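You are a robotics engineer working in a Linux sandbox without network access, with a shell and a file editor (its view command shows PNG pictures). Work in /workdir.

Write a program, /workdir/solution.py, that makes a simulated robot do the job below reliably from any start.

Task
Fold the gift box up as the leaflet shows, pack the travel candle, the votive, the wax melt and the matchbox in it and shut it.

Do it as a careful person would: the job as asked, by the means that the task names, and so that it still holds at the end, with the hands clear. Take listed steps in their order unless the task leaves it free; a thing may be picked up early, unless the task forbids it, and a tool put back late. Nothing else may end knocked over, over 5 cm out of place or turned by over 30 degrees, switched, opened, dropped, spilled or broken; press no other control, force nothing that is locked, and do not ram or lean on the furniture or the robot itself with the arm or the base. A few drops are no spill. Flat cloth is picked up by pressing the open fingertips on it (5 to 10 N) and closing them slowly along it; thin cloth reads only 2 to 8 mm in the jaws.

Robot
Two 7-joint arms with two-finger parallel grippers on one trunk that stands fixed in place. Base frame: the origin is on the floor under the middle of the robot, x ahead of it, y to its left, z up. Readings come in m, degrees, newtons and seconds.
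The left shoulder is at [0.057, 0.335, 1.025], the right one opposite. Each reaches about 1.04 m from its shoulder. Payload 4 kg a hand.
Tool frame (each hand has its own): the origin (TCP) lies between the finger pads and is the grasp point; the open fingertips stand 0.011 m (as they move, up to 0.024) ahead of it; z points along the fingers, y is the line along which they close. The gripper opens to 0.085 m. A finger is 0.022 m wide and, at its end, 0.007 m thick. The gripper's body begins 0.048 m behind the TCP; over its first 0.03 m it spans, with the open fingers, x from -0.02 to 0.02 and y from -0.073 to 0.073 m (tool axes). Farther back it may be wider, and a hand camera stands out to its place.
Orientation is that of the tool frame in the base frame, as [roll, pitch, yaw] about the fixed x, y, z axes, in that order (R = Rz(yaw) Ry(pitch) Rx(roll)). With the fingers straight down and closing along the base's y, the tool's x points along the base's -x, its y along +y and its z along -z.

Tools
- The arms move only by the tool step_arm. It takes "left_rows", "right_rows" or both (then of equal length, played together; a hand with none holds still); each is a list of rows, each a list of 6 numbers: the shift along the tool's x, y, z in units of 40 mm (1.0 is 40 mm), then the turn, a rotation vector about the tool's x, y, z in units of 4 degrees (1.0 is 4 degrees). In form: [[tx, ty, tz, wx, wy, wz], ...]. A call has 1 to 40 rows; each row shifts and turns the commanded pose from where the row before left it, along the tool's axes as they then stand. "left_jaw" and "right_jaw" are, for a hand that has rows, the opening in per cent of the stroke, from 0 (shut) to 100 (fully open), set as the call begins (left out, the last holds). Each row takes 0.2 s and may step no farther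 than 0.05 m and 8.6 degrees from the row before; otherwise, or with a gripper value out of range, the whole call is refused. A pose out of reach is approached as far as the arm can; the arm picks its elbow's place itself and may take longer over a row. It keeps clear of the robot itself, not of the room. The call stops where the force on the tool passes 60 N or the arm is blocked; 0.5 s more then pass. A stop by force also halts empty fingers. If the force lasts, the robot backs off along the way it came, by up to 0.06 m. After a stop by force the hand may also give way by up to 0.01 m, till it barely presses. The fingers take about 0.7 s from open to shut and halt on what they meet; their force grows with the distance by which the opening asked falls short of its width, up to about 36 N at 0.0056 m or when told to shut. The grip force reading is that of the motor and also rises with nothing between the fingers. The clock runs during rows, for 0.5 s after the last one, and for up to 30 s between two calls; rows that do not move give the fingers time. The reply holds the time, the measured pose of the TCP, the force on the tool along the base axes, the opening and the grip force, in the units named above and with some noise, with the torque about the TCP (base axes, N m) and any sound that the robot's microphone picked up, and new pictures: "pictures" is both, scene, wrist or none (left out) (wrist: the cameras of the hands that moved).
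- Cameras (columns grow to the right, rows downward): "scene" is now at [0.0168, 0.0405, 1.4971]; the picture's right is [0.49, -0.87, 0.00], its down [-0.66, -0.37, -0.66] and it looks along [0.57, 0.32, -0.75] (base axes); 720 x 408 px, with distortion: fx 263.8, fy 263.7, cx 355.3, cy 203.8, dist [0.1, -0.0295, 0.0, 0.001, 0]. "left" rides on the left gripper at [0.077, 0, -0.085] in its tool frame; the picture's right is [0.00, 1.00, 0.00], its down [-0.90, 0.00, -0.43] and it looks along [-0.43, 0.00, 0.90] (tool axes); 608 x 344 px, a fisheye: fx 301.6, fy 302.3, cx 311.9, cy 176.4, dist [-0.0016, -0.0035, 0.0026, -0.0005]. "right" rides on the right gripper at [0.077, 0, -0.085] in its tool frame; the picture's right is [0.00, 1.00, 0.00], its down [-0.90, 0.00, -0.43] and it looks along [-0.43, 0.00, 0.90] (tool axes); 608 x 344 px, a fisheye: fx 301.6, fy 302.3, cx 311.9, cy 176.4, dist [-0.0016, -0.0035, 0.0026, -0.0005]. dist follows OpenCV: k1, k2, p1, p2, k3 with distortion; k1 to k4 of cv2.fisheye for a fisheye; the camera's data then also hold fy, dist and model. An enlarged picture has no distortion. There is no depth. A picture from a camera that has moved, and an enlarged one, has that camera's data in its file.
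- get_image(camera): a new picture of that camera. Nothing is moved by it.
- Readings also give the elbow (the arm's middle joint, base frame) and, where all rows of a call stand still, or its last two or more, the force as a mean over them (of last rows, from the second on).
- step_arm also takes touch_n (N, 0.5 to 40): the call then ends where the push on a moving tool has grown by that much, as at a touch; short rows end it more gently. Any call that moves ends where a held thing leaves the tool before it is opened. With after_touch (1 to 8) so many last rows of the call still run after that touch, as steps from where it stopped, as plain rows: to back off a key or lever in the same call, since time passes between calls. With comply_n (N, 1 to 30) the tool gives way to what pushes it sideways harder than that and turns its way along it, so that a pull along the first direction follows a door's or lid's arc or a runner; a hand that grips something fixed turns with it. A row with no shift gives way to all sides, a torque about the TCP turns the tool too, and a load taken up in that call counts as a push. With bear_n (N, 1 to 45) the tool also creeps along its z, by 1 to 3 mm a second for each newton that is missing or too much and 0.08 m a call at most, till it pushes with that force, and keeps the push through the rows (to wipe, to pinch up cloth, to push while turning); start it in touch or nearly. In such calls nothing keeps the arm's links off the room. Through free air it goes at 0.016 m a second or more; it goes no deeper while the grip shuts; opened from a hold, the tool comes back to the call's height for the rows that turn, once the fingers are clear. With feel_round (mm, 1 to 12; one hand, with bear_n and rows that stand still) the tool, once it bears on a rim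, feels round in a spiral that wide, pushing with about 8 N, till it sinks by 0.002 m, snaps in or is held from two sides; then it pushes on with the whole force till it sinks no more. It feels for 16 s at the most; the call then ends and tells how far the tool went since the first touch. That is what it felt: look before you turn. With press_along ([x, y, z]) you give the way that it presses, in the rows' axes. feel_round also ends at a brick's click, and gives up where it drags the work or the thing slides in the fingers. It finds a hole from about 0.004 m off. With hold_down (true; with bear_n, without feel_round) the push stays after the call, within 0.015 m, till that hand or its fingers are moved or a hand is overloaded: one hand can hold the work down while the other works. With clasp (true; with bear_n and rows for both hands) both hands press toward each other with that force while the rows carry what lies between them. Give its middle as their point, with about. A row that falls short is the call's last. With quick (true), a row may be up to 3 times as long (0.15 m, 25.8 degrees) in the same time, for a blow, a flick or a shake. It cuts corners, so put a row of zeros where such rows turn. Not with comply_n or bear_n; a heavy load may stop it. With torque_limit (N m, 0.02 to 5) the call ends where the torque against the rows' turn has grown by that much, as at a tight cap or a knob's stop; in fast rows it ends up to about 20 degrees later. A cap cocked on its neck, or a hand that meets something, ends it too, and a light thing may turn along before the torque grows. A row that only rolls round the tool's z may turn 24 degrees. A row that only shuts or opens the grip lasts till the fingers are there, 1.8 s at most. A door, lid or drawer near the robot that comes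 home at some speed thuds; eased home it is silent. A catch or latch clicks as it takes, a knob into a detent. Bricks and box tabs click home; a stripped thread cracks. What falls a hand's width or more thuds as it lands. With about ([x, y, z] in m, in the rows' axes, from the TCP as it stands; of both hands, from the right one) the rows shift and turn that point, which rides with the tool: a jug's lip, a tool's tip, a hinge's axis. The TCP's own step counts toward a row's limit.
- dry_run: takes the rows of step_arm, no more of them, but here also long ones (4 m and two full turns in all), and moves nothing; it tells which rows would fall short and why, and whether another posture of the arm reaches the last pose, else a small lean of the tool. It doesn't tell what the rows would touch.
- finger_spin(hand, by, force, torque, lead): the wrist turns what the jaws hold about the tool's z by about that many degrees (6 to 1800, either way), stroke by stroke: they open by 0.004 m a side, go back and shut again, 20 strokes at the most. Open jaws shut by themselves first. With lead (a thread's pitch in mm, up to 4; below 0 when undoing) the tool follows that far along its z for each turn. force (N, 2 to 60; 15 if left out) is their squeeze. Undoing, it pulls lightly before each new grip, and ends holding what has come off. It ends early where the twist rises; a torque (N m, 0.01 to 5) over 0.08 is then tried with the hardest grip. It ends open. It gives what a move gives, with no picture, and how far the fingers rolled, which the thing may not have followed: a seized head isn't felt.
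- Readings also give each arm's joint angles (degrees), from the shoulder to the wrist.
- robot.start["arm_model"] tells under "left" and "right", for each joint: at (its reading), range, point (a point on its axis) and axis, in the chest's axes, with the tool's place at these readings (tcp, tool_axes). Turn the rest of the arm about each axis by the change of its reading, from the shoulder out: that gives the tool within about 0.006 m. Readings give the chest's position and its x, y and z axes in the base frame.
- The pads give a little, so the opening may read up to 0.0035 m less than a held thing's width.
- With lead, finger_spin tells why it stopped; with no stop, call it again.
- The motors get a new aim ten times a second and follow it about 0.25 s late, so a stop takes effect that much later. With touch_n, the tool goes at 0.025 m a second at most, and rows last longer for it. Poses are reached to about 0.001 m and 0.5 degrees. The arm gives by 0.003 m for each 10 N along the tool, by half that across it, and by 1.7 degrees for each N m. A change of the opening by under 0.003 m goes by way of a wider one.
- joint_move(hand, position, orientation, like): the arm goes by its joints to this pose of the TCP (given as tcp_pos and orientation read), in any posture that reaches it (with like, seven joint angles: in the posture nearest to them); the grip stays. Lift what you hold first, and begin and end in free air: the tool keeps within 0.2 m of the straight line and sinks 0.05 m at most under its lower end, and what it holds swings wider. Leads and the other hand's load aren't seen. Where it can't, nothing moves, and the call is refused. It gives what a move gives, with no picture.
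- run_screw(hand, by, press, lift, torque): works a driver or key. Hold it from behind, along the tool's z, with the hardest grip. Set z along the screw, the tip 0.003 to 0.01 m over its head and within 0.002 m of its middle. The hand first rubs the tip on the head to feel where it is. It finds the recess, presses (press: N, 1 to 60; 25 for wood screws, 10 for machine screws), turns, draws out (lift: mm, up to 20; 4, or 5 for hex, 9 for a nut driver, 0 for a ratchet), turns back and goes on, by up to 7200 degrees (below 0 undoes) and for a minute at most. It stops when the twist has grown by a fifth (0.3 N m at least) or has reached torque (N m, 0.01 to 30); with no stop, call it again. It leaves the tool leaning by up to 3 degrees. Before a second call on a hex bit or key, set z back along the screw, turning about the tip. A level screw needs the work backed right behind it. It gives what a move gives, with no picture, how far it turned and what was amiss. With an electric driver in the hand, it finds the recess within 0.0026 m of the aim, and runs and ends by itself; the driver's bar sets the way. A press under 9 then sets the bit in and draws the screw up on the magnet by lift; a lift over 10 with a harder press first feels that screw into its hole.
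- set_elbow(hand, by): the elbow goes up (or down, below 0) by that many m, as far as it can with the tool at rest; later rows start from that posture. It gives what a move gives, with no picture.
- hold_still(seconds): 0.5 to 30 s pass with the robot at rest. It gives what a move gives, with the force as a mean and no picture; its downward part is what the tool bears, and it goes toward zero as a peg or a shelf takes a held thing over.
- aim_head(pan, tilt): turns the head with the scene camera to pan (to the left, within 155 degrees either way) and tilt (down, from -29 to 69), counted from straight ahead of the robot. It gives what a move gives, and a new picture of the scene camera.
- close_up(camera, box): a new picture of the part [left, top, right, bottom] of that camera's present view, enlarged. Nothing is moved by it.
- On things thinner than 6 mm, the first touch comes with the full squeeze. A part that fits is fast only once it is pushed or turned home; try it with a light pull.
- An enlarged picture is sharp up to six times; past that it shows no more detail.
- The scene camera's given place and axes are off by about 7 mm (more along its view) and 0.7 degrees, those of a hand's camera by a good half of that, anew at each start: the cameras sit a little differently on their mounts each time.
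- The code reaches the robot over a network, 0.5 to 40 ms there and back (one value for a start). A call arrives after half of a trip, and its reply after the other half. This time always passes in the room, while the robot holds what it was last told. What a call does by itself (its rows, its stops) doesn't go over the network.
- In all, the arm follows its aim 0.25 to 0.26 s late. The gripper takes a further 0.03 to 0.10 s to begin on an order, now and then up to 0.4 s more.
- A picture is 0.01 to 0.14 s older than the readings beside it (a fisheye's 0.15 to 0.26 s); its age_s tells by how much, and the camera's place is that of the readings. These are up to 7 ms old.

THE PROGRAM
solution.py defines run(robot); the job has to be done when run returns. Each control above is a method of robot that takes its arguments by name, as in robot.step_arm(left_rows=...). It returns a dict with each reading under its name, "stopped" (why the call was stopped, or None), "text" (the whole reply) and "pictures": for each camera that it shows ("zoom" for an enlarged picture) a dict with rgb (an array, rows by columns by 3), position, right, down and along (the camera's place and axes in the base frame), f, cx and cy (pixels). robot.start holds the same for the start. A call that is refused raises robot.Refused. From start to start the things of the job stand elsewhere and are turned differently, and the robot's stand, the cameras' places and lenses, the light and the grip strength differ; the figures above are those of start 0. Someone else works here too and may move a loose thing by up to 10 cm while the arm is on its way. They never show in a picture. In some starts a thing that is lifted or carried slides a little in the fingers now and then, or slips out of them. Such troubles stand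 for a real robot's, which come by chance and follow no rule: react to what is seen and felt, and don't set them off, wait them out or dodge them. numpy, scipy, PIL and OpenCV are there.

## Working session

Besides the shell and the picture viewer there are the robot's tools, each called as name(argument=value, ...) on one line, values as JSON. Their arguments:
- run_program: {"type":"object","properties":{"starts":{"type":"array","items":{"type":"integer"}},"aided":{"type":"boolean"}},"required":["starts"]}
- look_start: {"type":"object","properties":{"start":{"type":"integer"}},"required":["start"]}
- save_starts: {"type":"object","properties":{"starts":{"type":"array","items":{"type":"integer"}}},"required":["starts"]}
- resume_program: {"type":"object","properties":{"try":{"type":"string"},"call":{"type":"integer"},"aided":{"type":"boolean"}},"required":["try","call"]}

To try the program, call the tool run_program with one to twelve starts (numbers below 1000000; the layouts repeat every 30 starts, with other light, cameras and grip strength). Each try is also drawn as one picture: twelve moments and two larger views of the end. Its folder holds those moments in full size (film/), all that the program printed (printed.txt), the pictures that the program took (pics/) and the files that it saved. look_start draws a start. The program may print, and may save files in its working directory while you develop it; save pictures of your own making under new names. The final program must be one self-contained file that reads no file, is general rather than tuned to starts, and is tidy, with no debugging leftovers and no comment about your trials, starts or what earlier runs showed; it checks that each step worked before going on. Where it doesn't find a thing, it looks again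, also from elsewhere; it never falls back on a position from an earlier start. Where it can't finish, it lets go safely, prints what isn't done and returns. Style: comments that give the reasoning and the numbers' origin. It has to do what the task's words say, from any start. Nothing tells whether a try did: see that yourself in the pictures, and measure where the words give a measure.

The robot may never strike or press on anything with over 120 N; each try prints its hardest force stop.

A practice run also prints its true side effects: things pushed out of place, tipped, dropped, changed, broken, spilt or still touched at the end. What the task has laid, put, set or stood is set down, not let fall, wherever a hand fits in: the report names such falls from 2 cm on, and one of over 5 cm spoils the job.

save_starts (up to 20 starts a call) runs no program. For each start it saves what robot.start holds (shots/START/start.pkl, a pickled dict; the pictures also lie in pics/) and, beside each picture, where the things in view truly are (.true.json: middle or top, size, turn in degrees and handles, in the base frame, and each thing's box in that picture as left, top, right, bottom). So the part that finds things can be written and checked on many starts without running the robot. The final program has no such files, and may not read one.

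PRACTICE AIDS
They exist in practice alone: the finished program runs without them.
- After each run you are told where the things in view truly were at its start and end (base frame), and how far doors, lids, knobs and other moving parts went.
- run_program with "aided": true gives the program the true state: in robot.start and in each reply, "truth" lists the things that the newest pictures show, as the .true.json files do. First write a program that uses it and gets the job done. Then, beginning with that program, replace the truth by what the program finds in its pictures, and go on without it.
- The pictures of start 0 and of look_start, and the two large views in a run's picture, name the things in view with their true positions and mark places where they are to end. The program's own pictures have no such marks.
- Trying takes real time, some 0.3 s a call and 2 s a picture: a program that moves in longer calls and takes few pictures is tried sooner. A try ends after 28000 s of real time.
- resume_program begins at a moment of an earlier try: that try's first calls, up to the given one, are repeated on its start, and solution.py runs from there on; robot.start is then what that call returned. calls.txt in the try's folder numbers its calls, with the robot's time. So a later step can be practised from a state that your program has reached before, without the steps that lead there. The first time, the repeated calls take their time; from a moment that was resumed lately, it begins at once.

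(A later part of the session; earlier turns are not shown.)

```bash
cd /workdir && ls && wc -l src/*.py && cat src/60_folds.py
```

```text
B
F
L
M
collect.py
colours.py
dev.py
e.py
e1.py
e2.py
e3.py
e4.py
e5.py
e6.py
e7.py
ed.py
full.py
kin.py
lib.py
lint.py
mont.py
off.py
pics
runs
shots
solution.py
src
start0
t.py
t1.py
t10.py
t11.py
t12.py
t13.py
t14.py
t2.py
t3.py
t4.py
t5.py
t6.py
t7.py
t8.py
t9.py
top.py
vis.py
x1.py
x2.py
x3.py
x4.py
   147 src/10_geometry.py
    96 src/20_arms.py
   106 src/30_card.py
   317 src/40_vision.py
   321 src/50_motion.py
   460 src/60_folds.py
   165 src/70_sight.py
   379 src/80_handling.py
   133 src/90_job.py
  2124 total
# ---------------------------------------------------------------------------------------------
# The folds as ways of the fingertips
# ---------------------------------------------------------------------------------------------
# A crease springs back by about half of its deepest bend, so a panel that is to stand upright is
# first laid right over. Shut fingers are 22 mm wide on their flat sides, and 14 mm thick at the
# bevelled end. The flat side lifts a cut edge by friction; the bevel would press it down.

HALF_WIDTH, HALF_THICK = 11.0, 7.0
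HOVER = 70.0  # the fingertips' height between steps, well over the 38 mm walls


def profile(points, camera, x=0.0, tilt=0.0):
    """Stances from (y, z) points in one upright plane; the hand leans toward +y."""
    return stances([(x, y, z) for y, z in points], camera, tilt, 90)


def pressing_stances(spots, tilts, leans=range(0, 360, 20), cameras=range(0, 360, 30)):
    """Stances in which the lowest corner or edge of the shut fingertips is on one of the spots."""
    poses = np.array([stance(*choice) for choice in itertools.product(spots, cameras, tilts, leans)])
    axes = tool_pose(poses, 0)[1]
    poses[:, :3] += (axes[:, :, :2] * (np.tanh(6 * axes[:, 2:, :2]) * (HALF_WIDTH, HALF_THICK))).sum(2)
    return poses


def clear_of_card(poses, states):
    """Those stances whose hand stays off the card's raised panels in all of these states."""
    points = np.vstack([Card(dict(state, x=0, y=0, z=0, yaw=0)).points() for state in states])
    tcp, axes = tool_pose(poses, 0)
    model = hand_spheres(0)
    centres = tcp[:, None] + model[:, :3] @ axes.transpose(0, 2, 1)
    gaps = cKDTree(points[points[:, 2] > 8]).query(centres)[0] - model[:, 3]
    return poses[(gaps.min(1) > 4) & ((centres[:, :, 2] - model[:, 3])[:, FINGER_SPHERES:].min(1) > 20)]


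SIDES_UP = {f"{side} side": 90 for side in SIDE_NAME.values()}
EARS_IN = {name: 90 for name in PANELS if name.endswith("ear")}
TRAY = {**SIDES_UP, **EARS_IN, "front": 90, "top": 87, "inner": 92}
FLAP_REST = 60  # the flap is left springy: only its rubbing on the front wall keeps the lid shut
LID_READY = {**TRAY, "flap": FLAP_REST, "left wing": 92, "right wing": 92}
LID_PANELS = ("back", "lid", "flap", "left wing", "right wing")


class Worker:
    """The hand that folds. Its ways are given in the fold's frame, which gives way together with the holding hand."""

    def __init__(self, scene, hand, frame, camera):
        self.scene, self.arms, self.hand, self.camera = scene, scene.arms, hand, camera
        self.holder = other(hand)
        self.origin, self.anchor = frame, self.arms.tip(self.holder)

    def frame(self):
        if self.anchor is None:
            return self.origin
        return self.origin + np.r_[(self.arms.tip(self.holder) - self.anchor)[:2], 0, 0]

    def go(self, way, opening=None, **options):
        return self.arms.go(self.hand, stances_placed(self.frame(), way), opening, **options)

    def release(self):
        """Take the holding hand off the card."""
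        if self.anchor is not None:
            self.origin, self.anchor = self.frame(), None
        self.arms.lift(self.holder, self.origin[2] + HOVER - self.arms.tip(self.holder)[2])

    def relax(self):
        self.arms.resync(self.hand)

    def lift_edge(self, hinge, length, push, top, camera):
        """Press against a flat panel's cut edge and take it along its arc, up to that angle.

        hinge is a frame whose y points out along the panel. The finger slides in on the table, as
        the edge is only 3 mm high. Where it stops tells the edge's place better than a picture does.
        """
        arms, hand = self.arms, self.hand
        inward = toward(self.frame()[3] + hinge[3] - 90)
        self.go(stances(placed(hinge, [(0, length + HALF_WIDTH + 5, z) for z in (50, 6)]), camera), wait=1)
        arms.touch(hand, -UP * 12)
        arms.bear(hand, -UP, 2, inward * 5, step=1, wait=1)
        arms.bear(hand, inward, push, wait=6)
        error = length + HALF_WIDTH + 0.5 - local(hinge, local(self.frame(), arms.tip(hand)))[1]
        if abs(error) > 12:
            raise Blocked("the fingers missed the card's edge")
        self.origin = self.origin + np.r_[inward * error, 0]
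        start = arms.stance(hand)
        arms.go(hand, [moved(start, inward * (length * (1 - np.cos(a)) + 1) + UP * length * np.sin(a))
                       for a in np.radians(np.arange(5, top + 1, 5))])


class Fold:
    """A step for two hands, in the box's frame.

    ways are the worker's whole ways, by the azimuth of its camera. holds are the stances from which
    the other hand can hold the card down. presses are that hand's second stances, if it needs any.
    result holds the angles that the step should leave, mishaps those that failures may leave, and
    least those that count as done.
    """

    opening = 0.0
    force = 28.0  # the holder's push; with the table's friction it outweighs the worker's 18 N
    presses = None
    mishaps = [{}]

    def frame(self, card):
        return card.frame()

    def held(self, card):
        """The card as it lies once it is held down."""
        return card

    def low_points(self, height=10):
        """Where the working hand comes down below that height."""
        tcp, axes = tool_pose(sampled(next(iter(self.ways.values()))), 0)
        model = hand_spheres(0)
        centres = tcp[:, None] + model[:, :3] @ axes.transpose(0, 2, 1)
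        return centres[centres[..., 2] - model[:, 3] < height]

    def done(self, card):
        return all(card[name] >= angle for name, angle in self.least.items())

    def plan(self, planner, frame, caution=0.0):
        """The margin, the worker, its camera's azimuth and the holder's stance that suit best.

        caution asks for more room between the arms.
        """
        best = (HOPELESS, None, None, None)
        sweeps = [(*planner.sweep(hand, stances_placed(frame, way), self.opening), hand, camera)
                  for hand in HANDS for camera, way in self.ways.items()]
        for margin, busy, hand, camera in sorted(sweeps, key=lambda sweep: -sweep[0]):
            if margin > best[0]:
                busy = busy + (0, 0, 0, caution)
                beside, hold = planner.best_stance(other(hand), stances_placed(frame, self.holds), busy)
                margin = min(margin, beside + caution / 2)
            if margin > best[0] and self.presses is not None:
                margin = min(margin, planner.best_stance(other(hand), stances_placed(frame, self.presses), busy[-1])[0])
            if margin > best[0]:
                best = (margin, hand, camera, hold)
        return best


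class Crease(Fold):
    """Lift a panel by its edge, get under it and bend it. With a force to press it, it is laid right over."""

    def __init__(self, name, length, push, press, spots, state):
        self.name, self.length, self.push, self.press = name, length, push, press
        self.task = f"fold up the {name}"
        self.result, self.least = ({name: 92}, {name: 60}) if press else ({name: FLAP_REST}, {name: FLAP_REST - 18})
        _, hinge, axis, outline = PANELS[name]
        middle = hinge + axis * ((outline.mean(0) - hinge) @ axis)
        self.hinge = vec(*middle[:2], 0, azimuth(np.cross(UP, axis)) - 90)
        # Places of the finger's inner corner. Let go, the lifted panel stays some 25 degrees up. The
        # corner then runs round the hinge on the panel's outer face, 6.5 mm from its edge.
        radius = length - 6.5
        self.back_off = [(length + 4, 18), (length + 0.7 * push + 4, 6)]
        self.under = [(length + 2, 3), (length - 4, 5), (0.55 * length, 0.42 * length), (0.2 * length, 0.58 * length)]
        self.over = [self.on_face(angle, radius) for angle in (100, 115, 130)]
        self.away = [self.on_face(angle, radius + more) for angle, more in ((115, 2), (80, 6), (60, 22))]
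        if press:  # the flat tip on the free edge has the longest lever
            self.over += [self.on_face(angle, radius) for angle in (145, 160, 170)] + [self.on_face(163, length + 3.5)]
            self.away = [self.on_face(angle, radius + more) for angle, more in ((150, 4), (120, 12), (100, 22))]
        self.hover = (length + 5, HOVER)
        points = [self.hover, (length + 20, 0), self.over[2], self.over[-1]]
        self.ways = {self.hinge[3] + side: self.stances(points, self.hinge[3] + side) for side in (90, -90)}
        states = [{**state, name: angle} for angle in (90, 130, 170)]
        self.holds = clear_of_card(pressing_stances(spots, (20, 28, 36)), states)

    def frame(self, card):
        return card.lid_frame() if self.name in LID_PANELS else card.frame()

    def held(self, card):
        """Pressing the lid to the table tips the tray up."""
        return card.changed({"base": -card["back"] - card["lid"]}) if self.name in LID_PANELS else card

    @staticmethod
    def on_face(angle, radius):
        return (radius * toward(angle) + THICK / 2 * toward(angle - 90))[:2] + (0, THICK / 2)

    def stances(self, corners, camera):
        """From places of the finger's inner corner, as distances out from the hinge and up."""
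        return stances(placed(self.hinge, [(0, out + HALF_WIDTH, z) for out, z in corners]), camera)

    def work(self, worker):
        camera = worker.camera
        if worker.scene.card[self.name] < 20:
            worker.lift_edge(self.hinge, self.length, self.push, 50, camera)
            worker.go(self.stances(self.back_off, camera), step=10)
            worker.relax()
        else:
            worker.go(self.stances(self.back_off, camera), step=20)
        worker.go(self.stances(self.under + self.over, camera), step=6)
        if self.press:
            worker.arms.press(worker.hand, self.press, wait=4)
        worker.go(self.stances(self.away + [self.hover], camera), step=14)


def side_crease(sx):
    """The ears meet the flat card when their wall is laid over. That stops it early and bends them outward."""
    name = SIDE_NAME[sx]
    fold = Crease(f"{name} side", SIDE_EDGE - SIDE_HINGE, 14, 40, [(-30 * sx, y, THICK) for y in (-25, 0, 25)], SIDES_UP)
    fold.result = {f"{name} side": 81, f"{name} front ear": -25, f"{name} back ear": -25}
    return fold


def wing_crease(sx):
    return Crease(f"{SIDE_NAME[sx]} wing", WING_EDGE - WING_HINGE, 18, 20, [(-25 * sx, y, THICK) for y in (140, 170)], LID_READY)


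def flap_crease():
    return Crease("flap", FLAP_EDGE - FLAP_HINGE, 18, None, [(x, 140, THICK) for x in (-25, 0, 25)], TRAY)


class Ears(Fold):
    """Sweep the two ears of a standing side wall round, and pinch them flat against its inside.

    Only the full bend leaves an ear square. One that overhangs the back wall's crease jams that wall.
    """

    opening = 44.0

    def __init__(self, sx):
        self.sx = sx
        self.task = f"turn in the {SIDE_NAME[sx]} ears"
        self.names = {sy: f"{SIDE_NAME[sx]} {end} ear" for sy, end in ((-1, "front"), (1, "back"))}
        self.result, self.least = dict.fromkeys(self.names.values(), 88), dict.fromkeys(self.names.values(), 72)
        outline = [(115, 0, HOVER), (115, 58, 8), (74, 97, 7), (52, 84, 9), (74, 0, 9)]
        points = [(sx * x, sy * y, z) for sy in (-1, 1) for x, y, z in outline]
        self.ways = {camera: stances(points, camera) for camera in (-90, 90)}
        holds = pressing_stances([(-32 * sx, 0, THICK)], (20, 28, 36))
        self.holds = clear_of_card(holds, [{**SIDES_UP, **EARS_IN}])

    def work(self, worker):
        def go(points, opening=None, **options):
            worker.go(stances(np.multiply(points, (self.sx, sy, 1)), worker.camera), opening, **options)

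        # An arc round the ear's hinge, high enough to clear the flat card. It ends in line with the wall.
        angles, radii = vec(-68, -48, -30, -14, 0), vec(39, 36, 33, 31, 29)
        arc = vec(74, EAR_HINGE, 7) + radii[:, None] * toward(90 + angles)
        for sy, name in self.names.items():
            if worker.scene.card[name] < self.least[name]:
                go([(115, 56, 52), (115, 58, 8)], 0, step=25)
                go(arc, step=14)
                # The open fingers pass to either side of the wall, and the inner one takes the ear along.
                go([(74, 89, 9)], self.opening, wait=2)
                go([(74, 40, 9)], step=8)
                go([(69.5, 38, 9)], 4, step=2, wait=2)
                go([(74, 40, 9)], self.opening, step=2)
                go([(74, 80, 9), (74, 80, 52)], step=14)
        go([(90, 40, HOVER)], 0)


class Front(Fold):
    """Raise the front wall, roll the inner wall over it, pinch the two together and press the tabs home."""

    task = "fold the front wall over and lock it"
    result, least = {"front": 89, "top": 87, "inner": 92, **dict.fromkeys([*SIDES_UP, "left front ear", "right front ear"], 89)}, {"front": 75}
    mishaps = [{"front": 52, "top": 35, "inner": 68}, {"front": 52, "top": 56, "inner": 36}, {"front": 45, "top": 36, "inner": 8}, {}]
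    opening = 8.0
    # Places of the finger's inner corner. The inner wall is lifted first and then pushed on, which
    # raises the front wall too and ends with the inner wall hanging into the box.
    back_off = [(-133, 32), (-148, 20), (-148, 5)]
    roll = [(-132, 5), (-125, 15), (-114, 31), (-100, 44), (-88, 51), (-73, 56), (-58, 57), (-45, 54),
            (-40, 48), (-38, 42), (-38, 37)]
    # A wall that has sprung back is already curled, and lower.
    roll_again = [(-125, 25), (-110, 8), (-100, 20), (-88, 28), (-74, 36), (-60, 45), (-45, 45), (-38, 41), (-38, 37)]

    def __init__(self):
        points = [(-155, HOVER), (-160, 5), (-100, 50), (-49, 37)]
        # The hand rolls with its flat side and then turns a quarter, to close across the wall.
        self.ways = {(camera, spun): np.vstack([profile(points, camera), profile([(-47, 37), (-55, 4)], spun), self.aside(spun)])
                     for camera in (-90, 90) for spun in (camera + 90, camera - 90)}
        spots = [(x, y, THICK) for x, y in ((-18, 36), (0, 38), (18, 36))]
        self.holds = clear_of_card(pressing_stances(spots, (20, 28, 36)), [TRAY])
        # The presser lays its 22 mm edge across the wall's ridge; a corner would slide off it.
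        self.presses = np.vstack([pressing_stances([(54 * sx, -57, WALL_HEIGHT)], (30, 36, 42), [lean], (lean - 90, lean + 90))
                                  for sx in (-1, 1) for lean in 90 - 90 * sx + vec(-30, -15, 0, 15, 30)])

    @staticmethod
    def aside(camera, z=10):
        """The pinch's last stance. It lies off the middle, toward the camera, to leave room for the presser."""
        return profile([(-EAR_HINGE, z)], camera, 28 * toward(camera)[0])

    def work(self, worker):
        arms, hand, card = worker.arms, worker.hand, worker.scene.card
        camera, spun = worker.camera
        bend = card["front"] + card["top"] + card["inner"]
        if bend < 20:
            worker.lift_edge(vec(0, -102, 0, 180), 36.5, 10, 70, camera)
            worker.go(profile(np.subtract(self.back_off, (HALF_WIDTH, 0)), camera), step=12)
            worker.relax()
        elif bend < 120:
            worker.go(profile(np.subtract(self.back_off[1:], (HALF_WIDTH, 0)), camera), step=20)
        worker.go(profile(np.subtract(self.roll if bend < 120 else self.roll_again, (HALF_WIDTH, 0)), camera), step=8)
        worker.go(profile([(-47, 37)], spun))
        # The tabs scrape over the floor. They jam there if the wall is pushed on its face, which also
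        # pushes it down; so the inner finger goes to the floor between them and pushes the cut edge.
        worker.go(profile([(-53, 37), (-53, 15), (-52, 5)], spun), 30, step=4)
        arms.press(hand, 10, wait=3)
        worker.go(profile([(-55, 3)], spun), 22, step=3, wait=1)
        worker.go(profile([(-EAR_HINGE, 4)], spun), self.opening, step=2, wait=4)
        if arms.width(hand) < 13:
            worker.go(np.vstack([profile([(-EAR_HINGE, 10)], spun), self.aside(spun)]), 13, step=6)
            arms.grip(hand, self.opening)
            self.press_home(worker)
        arms.grip(hand, 30, wait=2)
        worker.go(self.aside(spun, HOVER), step=20)

    def press_home(self, worker):
        """The other hand presses on the wall's top until the tabs click into their slots."""
        arms, presser = worker.arms, worker.holder
        worker.release()
        planner = worker.scene.planner(worker.scene.card.changed(self.result))
        pose = worker.scene.planner().best_stance(presser, stances_placed(worker.frame(), self.presses), arms.spheres(worker.hand))[1]
        planner.travel({presser: moved(pose, UP * 22)}, stay=[worker.hand])
        arms.touch(presser, -UP * 26)
        for force in (18, 32, 44):
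            arms.press(presser, force, wait=6)
        arms.lift(presser, 40)


# A hand that leans back this far gets its fingertip behind the lid, with its knuckle just clear of it.
# It turns a knuckle to the lid: on its flat sides the lid's end would catch under the camera or the plug.
LID_TILT = 36.0
LID_MISHAPS = [{"back": back, "lid": lid} for back in range(0, 91, 15) for lid in range(0, 100, 8)]


def leaning_at(y, z, tilt=LID_TILT):
    """A stance that leans back from the box, by the place of the fingertips' front edge."""
    tip = vec(y, z) + HALF_THICK * toward(-tilt)[:2]
    return stance((0, tip[0], max(tip[1], 1.5 + HALF_THICK * np.sin(np.radians(tilt)))), 0, tilt, 90)


def behind_lid(back, lid, distance, tilt=LID_TILT):
    """The leaning stance whose front edge is on the lid's outer face, that far from its hinge."""
    return leaning_at(*lid_point(back, lid, distance) + THICK / 2 * toward(back + lid - 90)[:2], tilt)


def behind_wall(*angles):
    """Leaning stances on the back wall's outer face, 7 mm from its top."""
    return [behind_lid(angle, 0, -7) for angle in angles]


def facing(camera, poses):
    return np.c_[np.array(poses)[:, :5], np.full(len(poses), camera)]


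class Back(Fold):
    """Stand the lid up, carry the back wall up by friction on the lid's foot, and then push the wall itself.

    The lid's crease is the weaker by a third, so a push far up the lid bends only that.
    """

    result, least, mishaps = {"back": 44, "lid": 36}, {"back": 30, "lid": 0}, LID_MISHAPS
    wall = [leaning_at(125, 20), leaning_at(112, 0)] + behind_wall(22, 40, 55, 70, 84)
    away = behind_wall(70, 50) + [leaning_at(125, 20), leaning_at(170, 40), leaning_at(190, 110)]

    def __init__(self, task, length, state):
        self.task, self.length = task, length
        self.end, back = LID_HINGE + length, state.get("back", 2)
        # The fingertip stays near the lid's end until the lid is steeper than the hand, and then goes down it.
        self.rise = [leaning_at(self.end + 14, z) for z in (50, 0)] + [leaning_at(self.end - 22, 0)]
        self.rise += [behind_lid(back + 2, lid - back, length - short) for lid, short in ((17, 26), (32, 26), (47, 24), (62, 22), (77, 25))]
        self.rise += [behind_lid(back, lid - back, distance) for lid, distance in ((91, 80), (92, 22), (88, 12))]
        self.carry = [behind_lid(*place) for place in ((back, 86 - back, 10), (17, 80, 11), (30, 76, 12), (45, 70, 12), (56, 66, 12))]
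        self.rise.append(moved(self.carry[0], EY * 2))
        self.ways = {(camera, spun): np.vstack([profile([(self.end + 16, HOVER), (self.end + 16, 5)], camera),
                                                facing(spun, [*self.rise[1::2], self.wall[-1], self.away[-1]])])
                     for camera in (-90, 90) for spun in (camera + 90, camera - 90)}
        # At the very end the lid may lean on the holding hand; its crease gives at about 1 N.
        states = [{**state, "back": back, "lid": lid} for back, lid in ((2, 90), (30, 80), (50, 68), (70, 42))]
        spots = [(x, y, THICK) for x in (-25, 0, 25) for y in (-20, -6, 8)]
        self.holds = clear_of_card(pressing_stances(spots, (20, 28, 36)), states)

    def work(self, worker):
        arms, hand, card = worker.arms, worker.hand, worker.scene.card
        camera, spun = worker.camera
        inward = toward(worker.frame()[3] - 90)
        if lid_point(card["back"], card["lid"], self.length)[1] < 22:
            worker.lift_edge(vec(0, 85, 0, 0), self.end - 85, 6, 45, camera)
            worker.go(profile([(self.end - 25, 100), (self.end + 5, 65), (self.end + 25, 45)], camera), step=15)
            worker.relax()
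        worker.go(facing(spun, self.rise), step=14)
        arms.bear(hand, inward, 8, wait=5)
        felt = local(worker.frame(), arms.stance(hand)[:3]) - self.carry[0][:3]
        worker.go(facing(spun, [moved(pose, felt) for pose in self.carry[1:] + self.carry[2:3]]), step=4)
        worker.go(facing(spun, self.wall[:1]), step=8)
        worker.relax()
        worker.go(facing(spun, self.wall[1:]), step=6)
        arms.bear(hand, inward, 12, wait=4)
        worker.go(facing(spun, self.away), step=14)


class LayBack(Fold):
    """Lay the lid back on the table, where its flap and wings can be creased."""

    task = "lay the lid back"
    result, least, mishaps = {"back": 10, "lid": 13}, {"back": 0, "lid": 0}, LID_MISHAPS
    arc = [(50, 200), (50, 148)] + [(BACK_HINGE, 4) + (radius * toward(angle))[:2] - (HALF_WIDTH, 0) for angle, radius in
                                    ((75, 142), (60, 142), (45, 142), (30, 142), (15, 140), (3, 138))]

    def __init__(self):
        self.ways = {camera: profile(self.arc[::2] + [(190, 3), (120, 3)], camera) for camera in (-90, 0, 180)}
        spots = [(x, y, THICK) for x in (-25, 0, 25) for y in (-12, 8)]
        self.holds = clear_of_card(pressing_stances(spots, (20, 28, 36)), [{**TRAY, **Back.result}])

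    def done(self, card):
        return card["back"] + card["lid"] < 36

    def work(self, worker):
        worker.go(profile(self.arc + [(180, 30), (120, 34)], worker.camera), step=15)
        worker.go(profile([(120, 5)], worker.camera), step=6)
        worker.arms.press(worker.hand, 15, wait=3)
        worker.go(profile([(130, HOVER + 10)], worker.camera), step=20)


def on_lid(back, lid, distance, tilt):
    """The leaning stance whose fingertips are pressed 2 mm into the lid, with their middle that far from its hinge."""
    lift = THICK / 2 + HALF_THICK * abs(np.sin(np.radians(back + lid + tilt))) - 2
    return stance((0, *lid_point(back, lid, distance) + lift * toward(back + lid - 90)[:2]), 0, tilt, 90)


class Shut(Fold):
    """Push the back wall up and the lid over, while the other hand stands on the front wall and tucks the flap in."""

    task = "shut the lid"
    result, least, mishaps = {"back": 88, "lid": 93, "flap": 85}, {"back": 75, "lid": 82}, LID_MISHAPS
    force = 20.0
    # A push 22 mm up the lid raises the back wall first. The finger must not slide up, or it lifts the box's back.
    entry = [leaning_at(190, HOVER), leaning_at(150, 48)]
    entry += [behind_lid(*place, 22) for place in ((45, 42), (58, 36), (72, 32), (84, 32), (86, 44))]
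    entry += [on_lid(*place) for place in ((91, 50, 24, 32), (91, 57, 32, 29), (91, 63, 42, 27))]
    # The lid's way on, and how much of its lean the holding hand keeps. That hand rocks upright to bend the
    # flap in, lets it slide down behind the wall, and leans out again to let the lid's edge by.
    tuck = [(on_lid(*place), share) for *place, share in ((91, 63, 42, 27, 0.6), (91, 67, 43, 27, 0), (91, 77, 46, 24, 0),
                                                           (91, 82, 48, 21, 0.2), (91, 87, 48, 18, 0.4), (91, 87, 48, 18, 1))]
    flush = on_lid(91, 90, 48, 16)

    def __init__(self):
        self.ways = {camera: facing(camera, [*self.entry[::3], self.flush]) for camera in (0, 180)}
        self.holds = np.array([stance((x, -64, WALL_HEIGHT), -90, tilt, lean)
                               for x in (-25, 0, 25) for tilt, lean in ((28, -90), (32, -120), (32, -60))])

    def work(self, worker):
        arms, hand, camera = worker.arms, worker.hand, worker.camera

        def follows():
            """Whether the lid has come along; the arm gives 3 mm to its spring."""
            return arms.tip(hand)[2] - arms.stance(hand)[2] < 7

        worker.go(facing(camera, self.entry[1:]), step=4)
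        if follows():
            leaning_out = arms.stance(worker.holder)
            for pose, share in self.tuck:
                arms.move({hand: stances_placed(worker.frame(), facing(camera, [pose])),
                           worker.holder: leaning_out * (1, 1, 1, share, share, 1)}, step=2)
        if follows():
            worker.release()
            worker.go(facing(camera, [self.flush]), step=1, wait=2)
            arms.shift(hand, UP * 15, step=3)
            arms.shift(hand, UP * 60, step=12)
        else:  # let it up while the box is still held, as it springs back hard enough to shove the box
            worker.go(facing(camera, self.entry[::-1]), step=8)
```

```bash
cd /workdir && cat src/30_card.py src/50_motion.py
```

```text
# ---------------------------------------------------------------------------------------------
# The card
# ---------------------------------------------------------------------------------------------

# The flat blank in its own frame: the origin under the middle of the base, y toward the lid,
# z up. Measured in hand-camera pictures laid flat onto the table's plane.
THICK = 3.0
SIDE_HINGE, SIDE_EDGE, EAR_HINGE = 71.5, 106.2, 60.7
FRONT_HINGE, TOP_HINGE, INNER_HINGE, INNER_EDGE = -64.0, -99.2, -105.9, -138.2
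BACK_HINGE, LID_HINGE, FLAP_HINGE, FLAP_EDGE = 64.2, 99.1, 217.3, 243.8
WING_HINGE, WING_EDGE = 67.0, 93.5
WALL_HEIGHT = 38.0
SIDE_NAME = {-1: "left", 1: "right"}


def symmetric(*right_half):
    return list(right_half) + [(-x, y) for x, y in right_half[::-1]]


def card_panels():
    """Each panel's parent, a point on its hinge, the way it extends from there, and its outline."""
    panels = {
        "base": (None, (0, 0), (0, 1), symmetric((SIDE_HINGE, FRONT_HINGE), (SIDE_HINGE, BACK_HINGE))),
        "front": ("base", (0, FRONT_HINGE), (0, -1), symmetric((SIDE_HINGE, FRONT_HINGE), (SIDE_HINGE, TOP_HINGE))),
        "top": ("front", (0, TOP_HINGE), (0, -1), symmetric((68, TOP_HINGE), (68, INNER_HINGE))),
        "inner": ("top", (0, INNER_HINGE), (0, -1),
                  symmetric((68, INNER_HINGE), (65.2, INNER_EDGE), (57.5, INNER_EDGE), (53.5, -141.2),
                            (25, -141.2), (20.5, INNER_EDGE))),
        "back": ("base", (0, BACK_HINGE), (0, 1), symmetric((SIDE_HINGE, BACK_HINGE), (SIDE_HINGE, LID_HINGE))),
        "lid": ("back", (0, LID_HINGE), (0, 1), symmetric((WING_HINGE, LID_HINGE), (WING_HINGE, FLAP_HINGE))),
        "flap": ("lid", (0, FLAP_HINGE), (0, 1), symmetric((62, FLAP_HINGE), (50.5, FLAP_EDGE))),
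    }
    wall = [(SIDE_HINGE, -EAR_HINGE), (SIDE_EDGE, -EAR_HINGE), (SIDE_EDGE, EAR_HINGE), (SIDE_HINGE, EAR_HINGE)]
    ear = [(74.5, EAR_HINGE), (104.1, EAR_HINGE), (104.1, 84), (94.3, 103.8), (74.5, 103.8)]
    wing = [(WING_HINGE, 105), (76, 109.3), (86, 120.5), (WING_EDGE, 135), (WING_EDGE, 200.3), (WING_HINGE, 210.7)]
    for sx, name in SIDE_NAME.items():
        panels[f"{name} side"] = ("base", (sx * SIDE_HINGE, 0), (sx, 0), np.multiply(wall, (sx, 1)))
        panels[f"{name} wing"] = ("lid", (sx * WING_HINGE, 0), (sx, 0), np.multiply(wing, (sx, 1)))
        for sy, end in ((-1, "front"), (1, "back")):
            panels[f"{name} {end} ear"] = (f"{name} side", (0, sy * EAR_HINGE), (0, sy), np.multiply(ear, (sx, sy)))
    return {name: (parent, vec(*hinge, THICK / 2), np.cross(vec(*out, 0), UP),
                   np.c_[outline, np.zeros(len(outline))])
            for name, (parent, hinge, out, outline) in panels.items()}


PANELS = card_panels()


def panel_cover(outline, spacing=9):
    """Points that cover a panel, for clearances."""
    low, high = outline.min(0), outline.max(0)
    contour = outline[:, :2].astype(np.float32)
    grid = [(x, y, 0) for x in np.arange(low[0], high[0], spacing) for y in np.arange(low[1], high[1], spacing)
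            if cv2.pointPolygonTest(contour, (x, y), False) > 0]
    return np.vstack([along_outline(outline, spacing), outline] + grid) + UP * THICK / 2


PANEL_COVER = {name: panel_cover(panel[3]) for name, panel in PANELS.items()}


class Card:
    """The box as it lies: x, y, the table's height z, yaw, and each hinge's angle by its panel's name.

    The angle of "base" is the body's tilt, which is below 0 when its front is off the table.
    """

    def __init__(self, values):
        self.values = {**dict.fromkeys(PANELS, 0.0), **values}

    def __getitem__(self, name):
        return self.values[name]

    def changed(self, values):
        return Card({**self.values, **values})

    def frame(self):
        return vec(self["x"], self["y"], self["z"], self["yaw"])

    def maps(self):
        """For each panel, the rotation and shift that take its flat points to the base frame."""
        turns = turn(np.array([panel[2] * self[name] for name, panel in PANELS.items()]))
        maps = {None: (turn_about(UP, self["yaw"]), self.frame()[:3])}
        for (name, (parent, hinge, _, _)), fold in zip(PANELS.items(), turns):
            axes, shift = maps[parent]
            maps[name] = (axes @ fold, shift + axes @ (hinge - fold @ hinge))
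        del maps[None]
        lowest = min((PANELS[name][3] @ maps[name][0][2] + maps[name][1][2]).min() for name in ("base", "lid"))
        return {name: (axes, shift + UP * (self["z"] - lowest)) for name, (axes, shift) in maps.items()}

    def lid_frame(self):
        """The level frame in which the lid has its flat coordinates, were it pressed to the table."""
        axes, shift = self.maps()["lid"]
        hinge = axes @ (EY * LID_HINGE) + shift - toward(self["yaw"] + 90) * LID_HINGE
        return vec(hinge[0], hinge[1], self["z"], self["yaw"])

    def points(self, names=PANELS):
        maps = self.maps()
        return np.vstack([PANEL_COVER[name] @ maps[name][0].T + maps[name][1] for name in names])


def lid_point(back, lid, distance):
    """(y, z) in the box's frame of a point in the lid's plane, that far from the lid's hinge."""
    wall = (LID_HINGE - BACK_HINGE) * toward(back) + distance * toward(back + lid)
    return vec(BACK_HINGE + wall[0], THICK / 2 + wall[1])


# ---------------------------------------------------------------------------------------------
# Moving the arms
# ---------------------------------------------------------------------------------------------

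STROKE = 85.0
ROW_SHIFT, ROW_TURN, ROWS_PER_CALL = 40.0, 4.0, 40  # step_arm's units and its longest call
# A row may go 50 mm and 8.6 degrees; a leaning hand's rows come out up to a sixth over their stances'.
FAST_STEP, FAST_TURN = 42.0, 7.2
AMPLE, HOPELESS = 16.0, -100.0  # margins beyond which more, or less, makes no difference


class Arms:
    """Sends ways of stances to the robot and keeps track of the poses that it aims at."""

    def __init__(self, robot):
        self.robot = robot
        self.reading = robot.start
        self.opening = {hand: min(self.width(hand), STROKE) for hand in HANDS}
        self.aim = {hand: self.measured(hand) for hand in HANDS}

    def measured(self, hand):
        axes = Rotation.from_euler("xyz", self.reading[f"{hand}_orientation"], degrees=True).as_matrix()
        return vec(*self.reading[f"{hand}_tcp_pos"]) * 1000, axes

    def width(self, hand):
        return self.reading[f"{hand}_gripper_width"] * 1000

    def force(self, hand):
        return vec(*self.reading.get(f"{hand}_mean force", self.reading[f"{hand}_wrist_force"]))

    def joints(self, hand):
        return vec(*self.reading[f"{hand}_joint angles"])

    def elbow(self, hand):
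        return vec(*self.reading[f"{hand}_elbow"]) * 1000

    def tip(self, hand):
        tcp, axes = self.measured(hand)
        return tcp + axes[:, 2] * tip_length(self.width(hand))

    def spheres(self, hand):
        tcp, axes = self.measured(hand)
        return arm_spheres(hand, tcp[None], axes[None], self.width(hand), self.elbow(hand)[None])[0]

    def stance(self, hand, opening=None):
        pose = stance_of(*self.aim[hand], self.opening[hand] if opening is None else opening)
        return unwound(hand, pose, self.joints(hand)[6])

    def resync(self, *hands):
        """Aim where the hands are. In free air this drops the offset that a push has left behind."""
        for hand in hands:
            self.aim[hand] = self.measured(hand)

    def move(self, ways, openings=None, step=30.0, wait=0, **options):
        """Play a list of stances for each hand given; True if a touch ended it early."""
        self.opening.update(openings or {})
        tracks = {}
        for hand, way in ways.items():
            way = np.vstack([self.stance(hand), way])
            way[1:, 5] += wrap(way[1, 5] - way[0, 5]) - (way[1, 5] - way[0, 5])
            tracks[hand] = subdivided(way, step_counts(way, step, FAST_TURN))
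        count = max(map(len, tracks.values())) + wait
        tracks = {hand: track[np.minimum(np.arange(count), len(track) - 1)] for hand, track in tracks.items()}
        arguments = {f"{hand}_jaw": 100 * width / STROKE for hand, width in (openings or {}).items()}
        for first in range(0, count, ROWS_PER_CALL):
            for hand, track in tracks.items():
                tcp, axes = tool_pose(track[first:first + ROWS_PER_CALL], self.opening[hand])
                back = np.concatenate([self.aim[hand][1][None], axes[:-1]]).transpose(0, 2, 1)
                shifts = (back @ np.diff(np.vstack([self.aim[hand][0], tcp]), axis=0)[:, :, None])[:, :, 0]
                turns = Rotation.from_matrix(back @ axes).as_rotvec(degrees=True)
                arguments[f"{hand}_rows"] = np.hstack([shifts / ROW_SHIFT, turns / ROW_TURN]).round(6).tolist()
                self.aim[hand] = (tcp[-1], axes[-1])
            self.reading = self.robot.step_arm(**arguments, **options)
            stopped = self.reading["stopped"] or ""
            if stopped or "out of reach" in self.reading["text"]:
                self.resync(*ways)
                if "touch_n" in options and "changed" in stopped:
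                    return True
                if "held thing left" not in stopped:
                    raise Blocked(stopped or "a pose was out of reach")
                # Card that was only pressed counts as held too. The way is clear either way, and
                # whoever carries a thing checks the grip at its end.
                row = min(first + int(re.search(r"row (\d+)", stopped).group(1)), count - 1)
                return self.move({hand: track[row:] for hand, track in tracks.items()}, step=step + 3, **options)
            if "bear_n" in options:  # a bearing tool creeps by itself, so only its reading tells where it is
                self.aim.update({hand: (self.measured(hand)[0], self.aim[hand][1]) for hand in ways})
        return False

    def go(self, hand, way, opening=None, **options):
        return self.move({hand: way}, None if opening is None else {hand: opening}, **options)

    def shift(self, hand, by, opening=None, **options):
        return self.go(hand, moved(self.stance(hand, opening), by), opening, **options)

    def grip(self, hand, opening, wait=3):
        self.shift(hand, 0 * UP, opening, wait=wait)

    def touch(self, hand, by, force=3):
        """Go slowly until something is felt; False if nothing was."""
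        return self.shift(hand, by, step=2, touch_n=force)

    def bear(self, hand, direction, force, by=0 * UP, **options):
        """Push that hard in a direction of the base frame."""
        along = (direction @ self.aim[hand][1]).tolist()
        self.shift(hand, by, bear_n=force, press_along=along, **options)

    def press(self, hand, force, **options):
        """Push straight down. A loaded arm swings out from its shoulder, so the tool is sent inward too."""
        along = 0.34 * toward(azimuth(SHOULDER * MIRROR[hand] - self.tip(hand))) - UP
        self.bear(hand, along / np.linalg.norm(along), force / np.linalg.norm(along), **options)

    def lift(self, hand, by=55):
        """Go up by that much. After a push the first part of the way only unloads the arm, so it may take two goes."""
        height = self.tip(hand)[2] + by
        for _ in range(2):
            if self.tip(hand)[2] < height - 6:
                self.shift(hand, UP * (height - self.tip(hand)[2]), step=20)
                self.resync(hand)

    def level_elbow(self, hand, tolerance=90):
        """Bring the elbow back up if it has swung away from where the plans expect it."""
        tcp, axes = self.measured(hand)
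        expected = joint_angles(hand, tcp[None], axes[None])[1][0]
        if np.linalg.norm(expected - self.elbow(hand)) > tolerance:
            self.reading = self.robot.set_elbow(hand=hand, by=0.3)
            self.resync(hand)

    def take_planned_posture(self, hand):
        """Go by the joints to the posture that the plans expect. The robot counts the first joint the other way."""
        tcp, axes = self.measured(hand)
        like = joint_angles(hand, tcp[None], axes[None])[0][0] * (-1, 1, 1, 1, 1, 1, 1)
        self.reading = self.robot.joint_move(hand=hand, position=(tcp / 1000).tolist(), like=like.tolist(),
                                             orientation=list(self.reading[f"{hand}_orientation"]))
        self.resync(hand)


def way_through(poses, is_clear):
    """A way from the first stance to the second by any of the others. Legs are tested only when needed."""
    rows = np.maximum(cdist(poses[:, :3], poses[:, :3]) / FAST_STEP, cdist(poses[:, 3:], poses[:, 3:]) / FAST_TURN)
    cost = rows ** 2 + 0.1  # short legs between clear stances are the likeliest to be clear
    passed = set()
    for _ in range(150):
        before, path = dijkstra(cost, indices=1, return_predecessors=True)[1], [0]
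        while path[-1] > 1 or len(path) == 1:
            path.append(before[path[-1]])
        if path[-1] != 1:
            return None
        for leg in set(zip(path, path[1:])) - passed:
            if is_clear(poses[list(leg)]):
                passed.add(leg)
            else:
                cost[leg] = cost[leg[::-1]] = np.inf
        if passed.issuperset(zip(path, path[1:])):
            way = [0]
            while way[-1] != 1:
                way.append(next(i for i in path[::-1] if (way[-1], i) in passed or is_clear(poses[[way[-1], i]])))
            return poses[way]
    return None


class Planner:
    """Finds postures and ways that keep the arms off each other and off what is on the table."""

    def __init__(self, arms, table, points):
        self.arms, self.table = arms, table
        self.points = points
        self.tree = cKDTree(points)

    def including(self, *points):
        return Planner(self.arms, self.table, np.vstack([self.points, *points]))

    def room_gap(self, spheres):
        bulk = spheres[..., FINGER_SPHERES:, :]
        return np.minimum(point_gap(spheres, self.tree), (bulk[..., 2] - bulk[..., 3]).min(-1) - self.table)

    def clearance_test(self, hand, ends, opening, others, load):
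        """A test for stances: are they in reach and 10 mm from everything, or near an end of the way that isn't?"""
        def margins(poses):
            spare, spheres, joints = postures(hand, poses, opening)
            gaps = [spare + 16, joints[:, 5] - 14, self.room_gap(spheres), sphere_gap(spheres, others) - 8]
            if load is not None:
                gaps.append(self.tree.query(poses[:, None, :3] + load, distance_upper_bound=60)[0].min(1) + 6)
            return np.array(gaps)

        def test(poses):
            needed = (at_ends[:, None] + 0.15 * cdist(poses[:, :3], ends[:, :3])).min(2)
            return (margins(poses) >= np.minimum(needed, 12) - 2).all(0)

        at_ends = margins(ends)
        return test

    def route(self, hand, start, goal, opening, others, load=None):
        """A clear way: straight, over a height, or through seeded random stances. None if there is none."""
        ends = np.array([start, goal])
        test = self.clearance_test(hand, ends, opening, others, load)
        random = np.random.default_rng(0)
        # A load stays low if it can, so that it can't fall far.
        for height in (110, 200, 340) if load is None else (0, 110, 200):
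            above = np.array([moved(pose, UP * max(self.table + height - pose[2], 0)) for pose in ends])
            for way in (ends, np.array([start, *above, goal])):
                if test(sampled(way)).all():
                    return way
            if load is not None or height > 300:
                scatter = (130, 130, 0, 25, 25, 40) if load is None else (130, 130, 0, 0, 0, 20)
                poses = start + random.uniform(-0.3, 1.3, (500, 6)).clip(0, 1) * (goal - start)
                poses += random.normal(0, scatter, (500, 6)) * random.uniform(0, 1, (500, 1))
                poses[:, 2] = random.uniform(ends[:, 2].min(), above[:, 2].max(), 500)
                way = way_through(np.vstack([ends, above, poses[test(poses)][:200]]), lambda leg: test(sampled(leg)).all())
                if way is not None:
                    return way
        return None

    def parking_stance(self, hand, busy):
        """An upright stance on the arm's own side, well above the work and away from some spheres."""
        arms, side = self.arms, MIRROR[hand][1]
        poses = np.array([stance((x, y * side, self.table + z), 0)
                          for z in (220, 320) for x, y in ((400, 470), (280, 480), (340, 620), (200, 740))])
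        spare, spheres, _ = postures(hand, poses)
        margins = np.min([4 * spare + 20, self.room_gap(spheres), sphere_gap(spheres, busy) - 40], 0)
        poses = poses[np.argsort(-np.minimum(margins, 40), kind="stable")]
        for pose in poses:
            if self.route(hand, arms.stance(hand), unwound(hand, pose), arms.opening[hand], arms.spheres(other(hand))) is not None:
                return pose
        return poses[0]

    def park(self, hand):
        self.travel({hand: self.parking_stance(hand, self.arms.spheres(other(hand)))})

    def legs(self, order, openings, load):
        """The ways for moves made one after the other, or None if one of them isn't clear."""
        here = {hand: self.arms.stance(hand, openings[hand]) for hand in HANDS}
        bulk = {hand: self.arms.spheres(hand) for hand in HANDS}
        legs = []
        for hand, goal in order:
            goal = unwound(hand, goal)
            there = postures(hand, goal, openings[hand])[1][0]
            if sphere_gap(there, bulk[other(hand)]) < -5:
                return None
            way = self.route(hand, here[hand], goal, openings[hand], bulk[other(hand)], load.get(hand))
            if way is None:
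                return None
            legs.append((hand, way))
            here[hand], bulk[hand] = goal, there
        return legs

    def can_overlap(self, legs, openings):
        """Whether two arms' ways stay apart when they are played together, row for row."""
        tracks = [sampled(way, FAST_STEP, FAST_TURN) for _, way in legs]
        rows = np.arange(max(map(len, tracks)))
        a, b = (postures(hand, track[np.minimum(rows, len(track) - 1)], openings[hand])[1]
                for (hand, _), track in zip(legs, tracks))
        gaps = np.array([sphere_gap(one, two) for one, two in zip(a, b)])
        return gaps.min() >= min(25, gaps[0] - 1, gaps[-1] - 1)

    def orders(self, goals, stay):
        """The orders in which hands can go to their goals: directly, and then with arms stepping aside first."""
        direct = [list(order) for order in itertools.permutations(goals.items())]
        yield from direct
        busy = {hand: np.vstack([self.arms.spheres(hand), *postures(hand, goals.get(hand, self.arms.stance(hand)))[1]]) for hand in HANDS}
        parks = [(hand, self.parking_stance(hand, busy[other(hand)])) for hand in HANDS if hand not in stay]
        yield from (list(first) + order for count in (1, 2) for first in itertools.permutations(parks, count)
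                    for order in direct if first[-1][0] != order[0][0])

    def unflip(self, hand):
        """Turn back a wrist that has passed through its straight position. It swings by up to 200 mm, so it does that high up."""
        arms = self.arms
        here = arms.stance(hand)
        rise = UP * max(self.table + 330 - here[2], 0)
        ways = [[moved(here, rise / 3), moved(here, rise + vec(x, y, 0) * MIRROR[hand])] for x in (0, -80) for y in (0, 100, 200)]
        sweeps = [self.sweep(hand, way) for way in ways]
        arms.go(hand, ways[np.argmax([min(margin, sphere_gap(spheres, arms.spheres(other(hand))).min()) for margin, spheres in sweeps])])
        arms.take_planned_posture(hand)

    def travel(self, goals, openings=None, load=None, stay=()):
        """Take hands through free air to stances."""
        self.arms.resync(*goals)
        for hand in goals:
            if self.arms.joints(hand)[5] < 0 and not load:
                self.unflip(hand)
        widths = {**self.arms.opening, **(openings or {})}
        legs = next(filter(None, (self.legs(order, widths, load or {}) for order in self.orders(goals, stay))), None)
        if legs is None:
            raise Failed("found no free way for the arms")
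        together = len(legs) == 2 and self.can_overlap(legs, widths)
        for group in [legs] if together else [[leg] for leg in legs]:
            ways = {hand: sampled(way, FAST_STEP, FAST_TURN)[1:] for hand, way in group}
            jaws = {hand: width for hand, width in (openings or {}).items() if hand in ways}
            self.arms.move(ways, jaws, step=FAST_STEP + 3, wait=1)
            self.arms.resync(*ways)
            for hand in ways:
                self.arms.level_elbow(hand)

    def sweep(self, hand, way, opening=0.0):
        """The margin of a worker's way, and the spheres that it sweeps.

        A margin counts mm of clearance or half degrees at a joint, whichever are fewer.
        """
        spare, spheres, joints = postures(hand, sampled(way, 35, 25), opening)
        if spare.min() < -20 or np.abs(np.diff(joints[:, 6])).max(initial=0) > 180:
            return HOPELESS, spheres
        return min(2 * spare.min(), self.room_gap(spheres).min(), AMPLE), spheres

    def best_stance(self, hand, poses, busy, opening=0.0):
        """The margin and the best of some stances beside the spheres of the other arm."""
        spare, spheres, joints = postures(hand, poses, opening)
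        # Of equally free stances: the most upright, which slips least, the nearest, and one with a well bent wrist.
        change = wrap(poses[:, 3:] - self.arms.stance(hand)[3:])
        effort = 0.08 * np.linalg.norm(poses[:, 3:5], axis=1) + 0.01 * np.linalg.norm(change, axis=1)
        effort += 0.3 * np.maximum(36 - joints[:, 5], 0)
        margins = np.minimum(2 * spare, AMPLE)
        order = np.argsort(effort - margins)
        best, best_score = order[0], -np.inf
        for part in np.array_split(order, len(order) // 40 + 1):
            if margins[part[0]] - effort[part[0]] <= best_score:
                break
            gaps = np.minimum(self.room_gap(spheres[part]), sphere_gap(spheres[part], busy) - 5)
            margins[part] = np.minimum(margins[part], gaps)
            pick = part[np.argmax(margins[part] - effort[part])]
            if margins[pick] - effort[pick] > best_score:
                best, best_score = pick, margins[pick] - effort[pick]
        return margins[best], poses[best]
```

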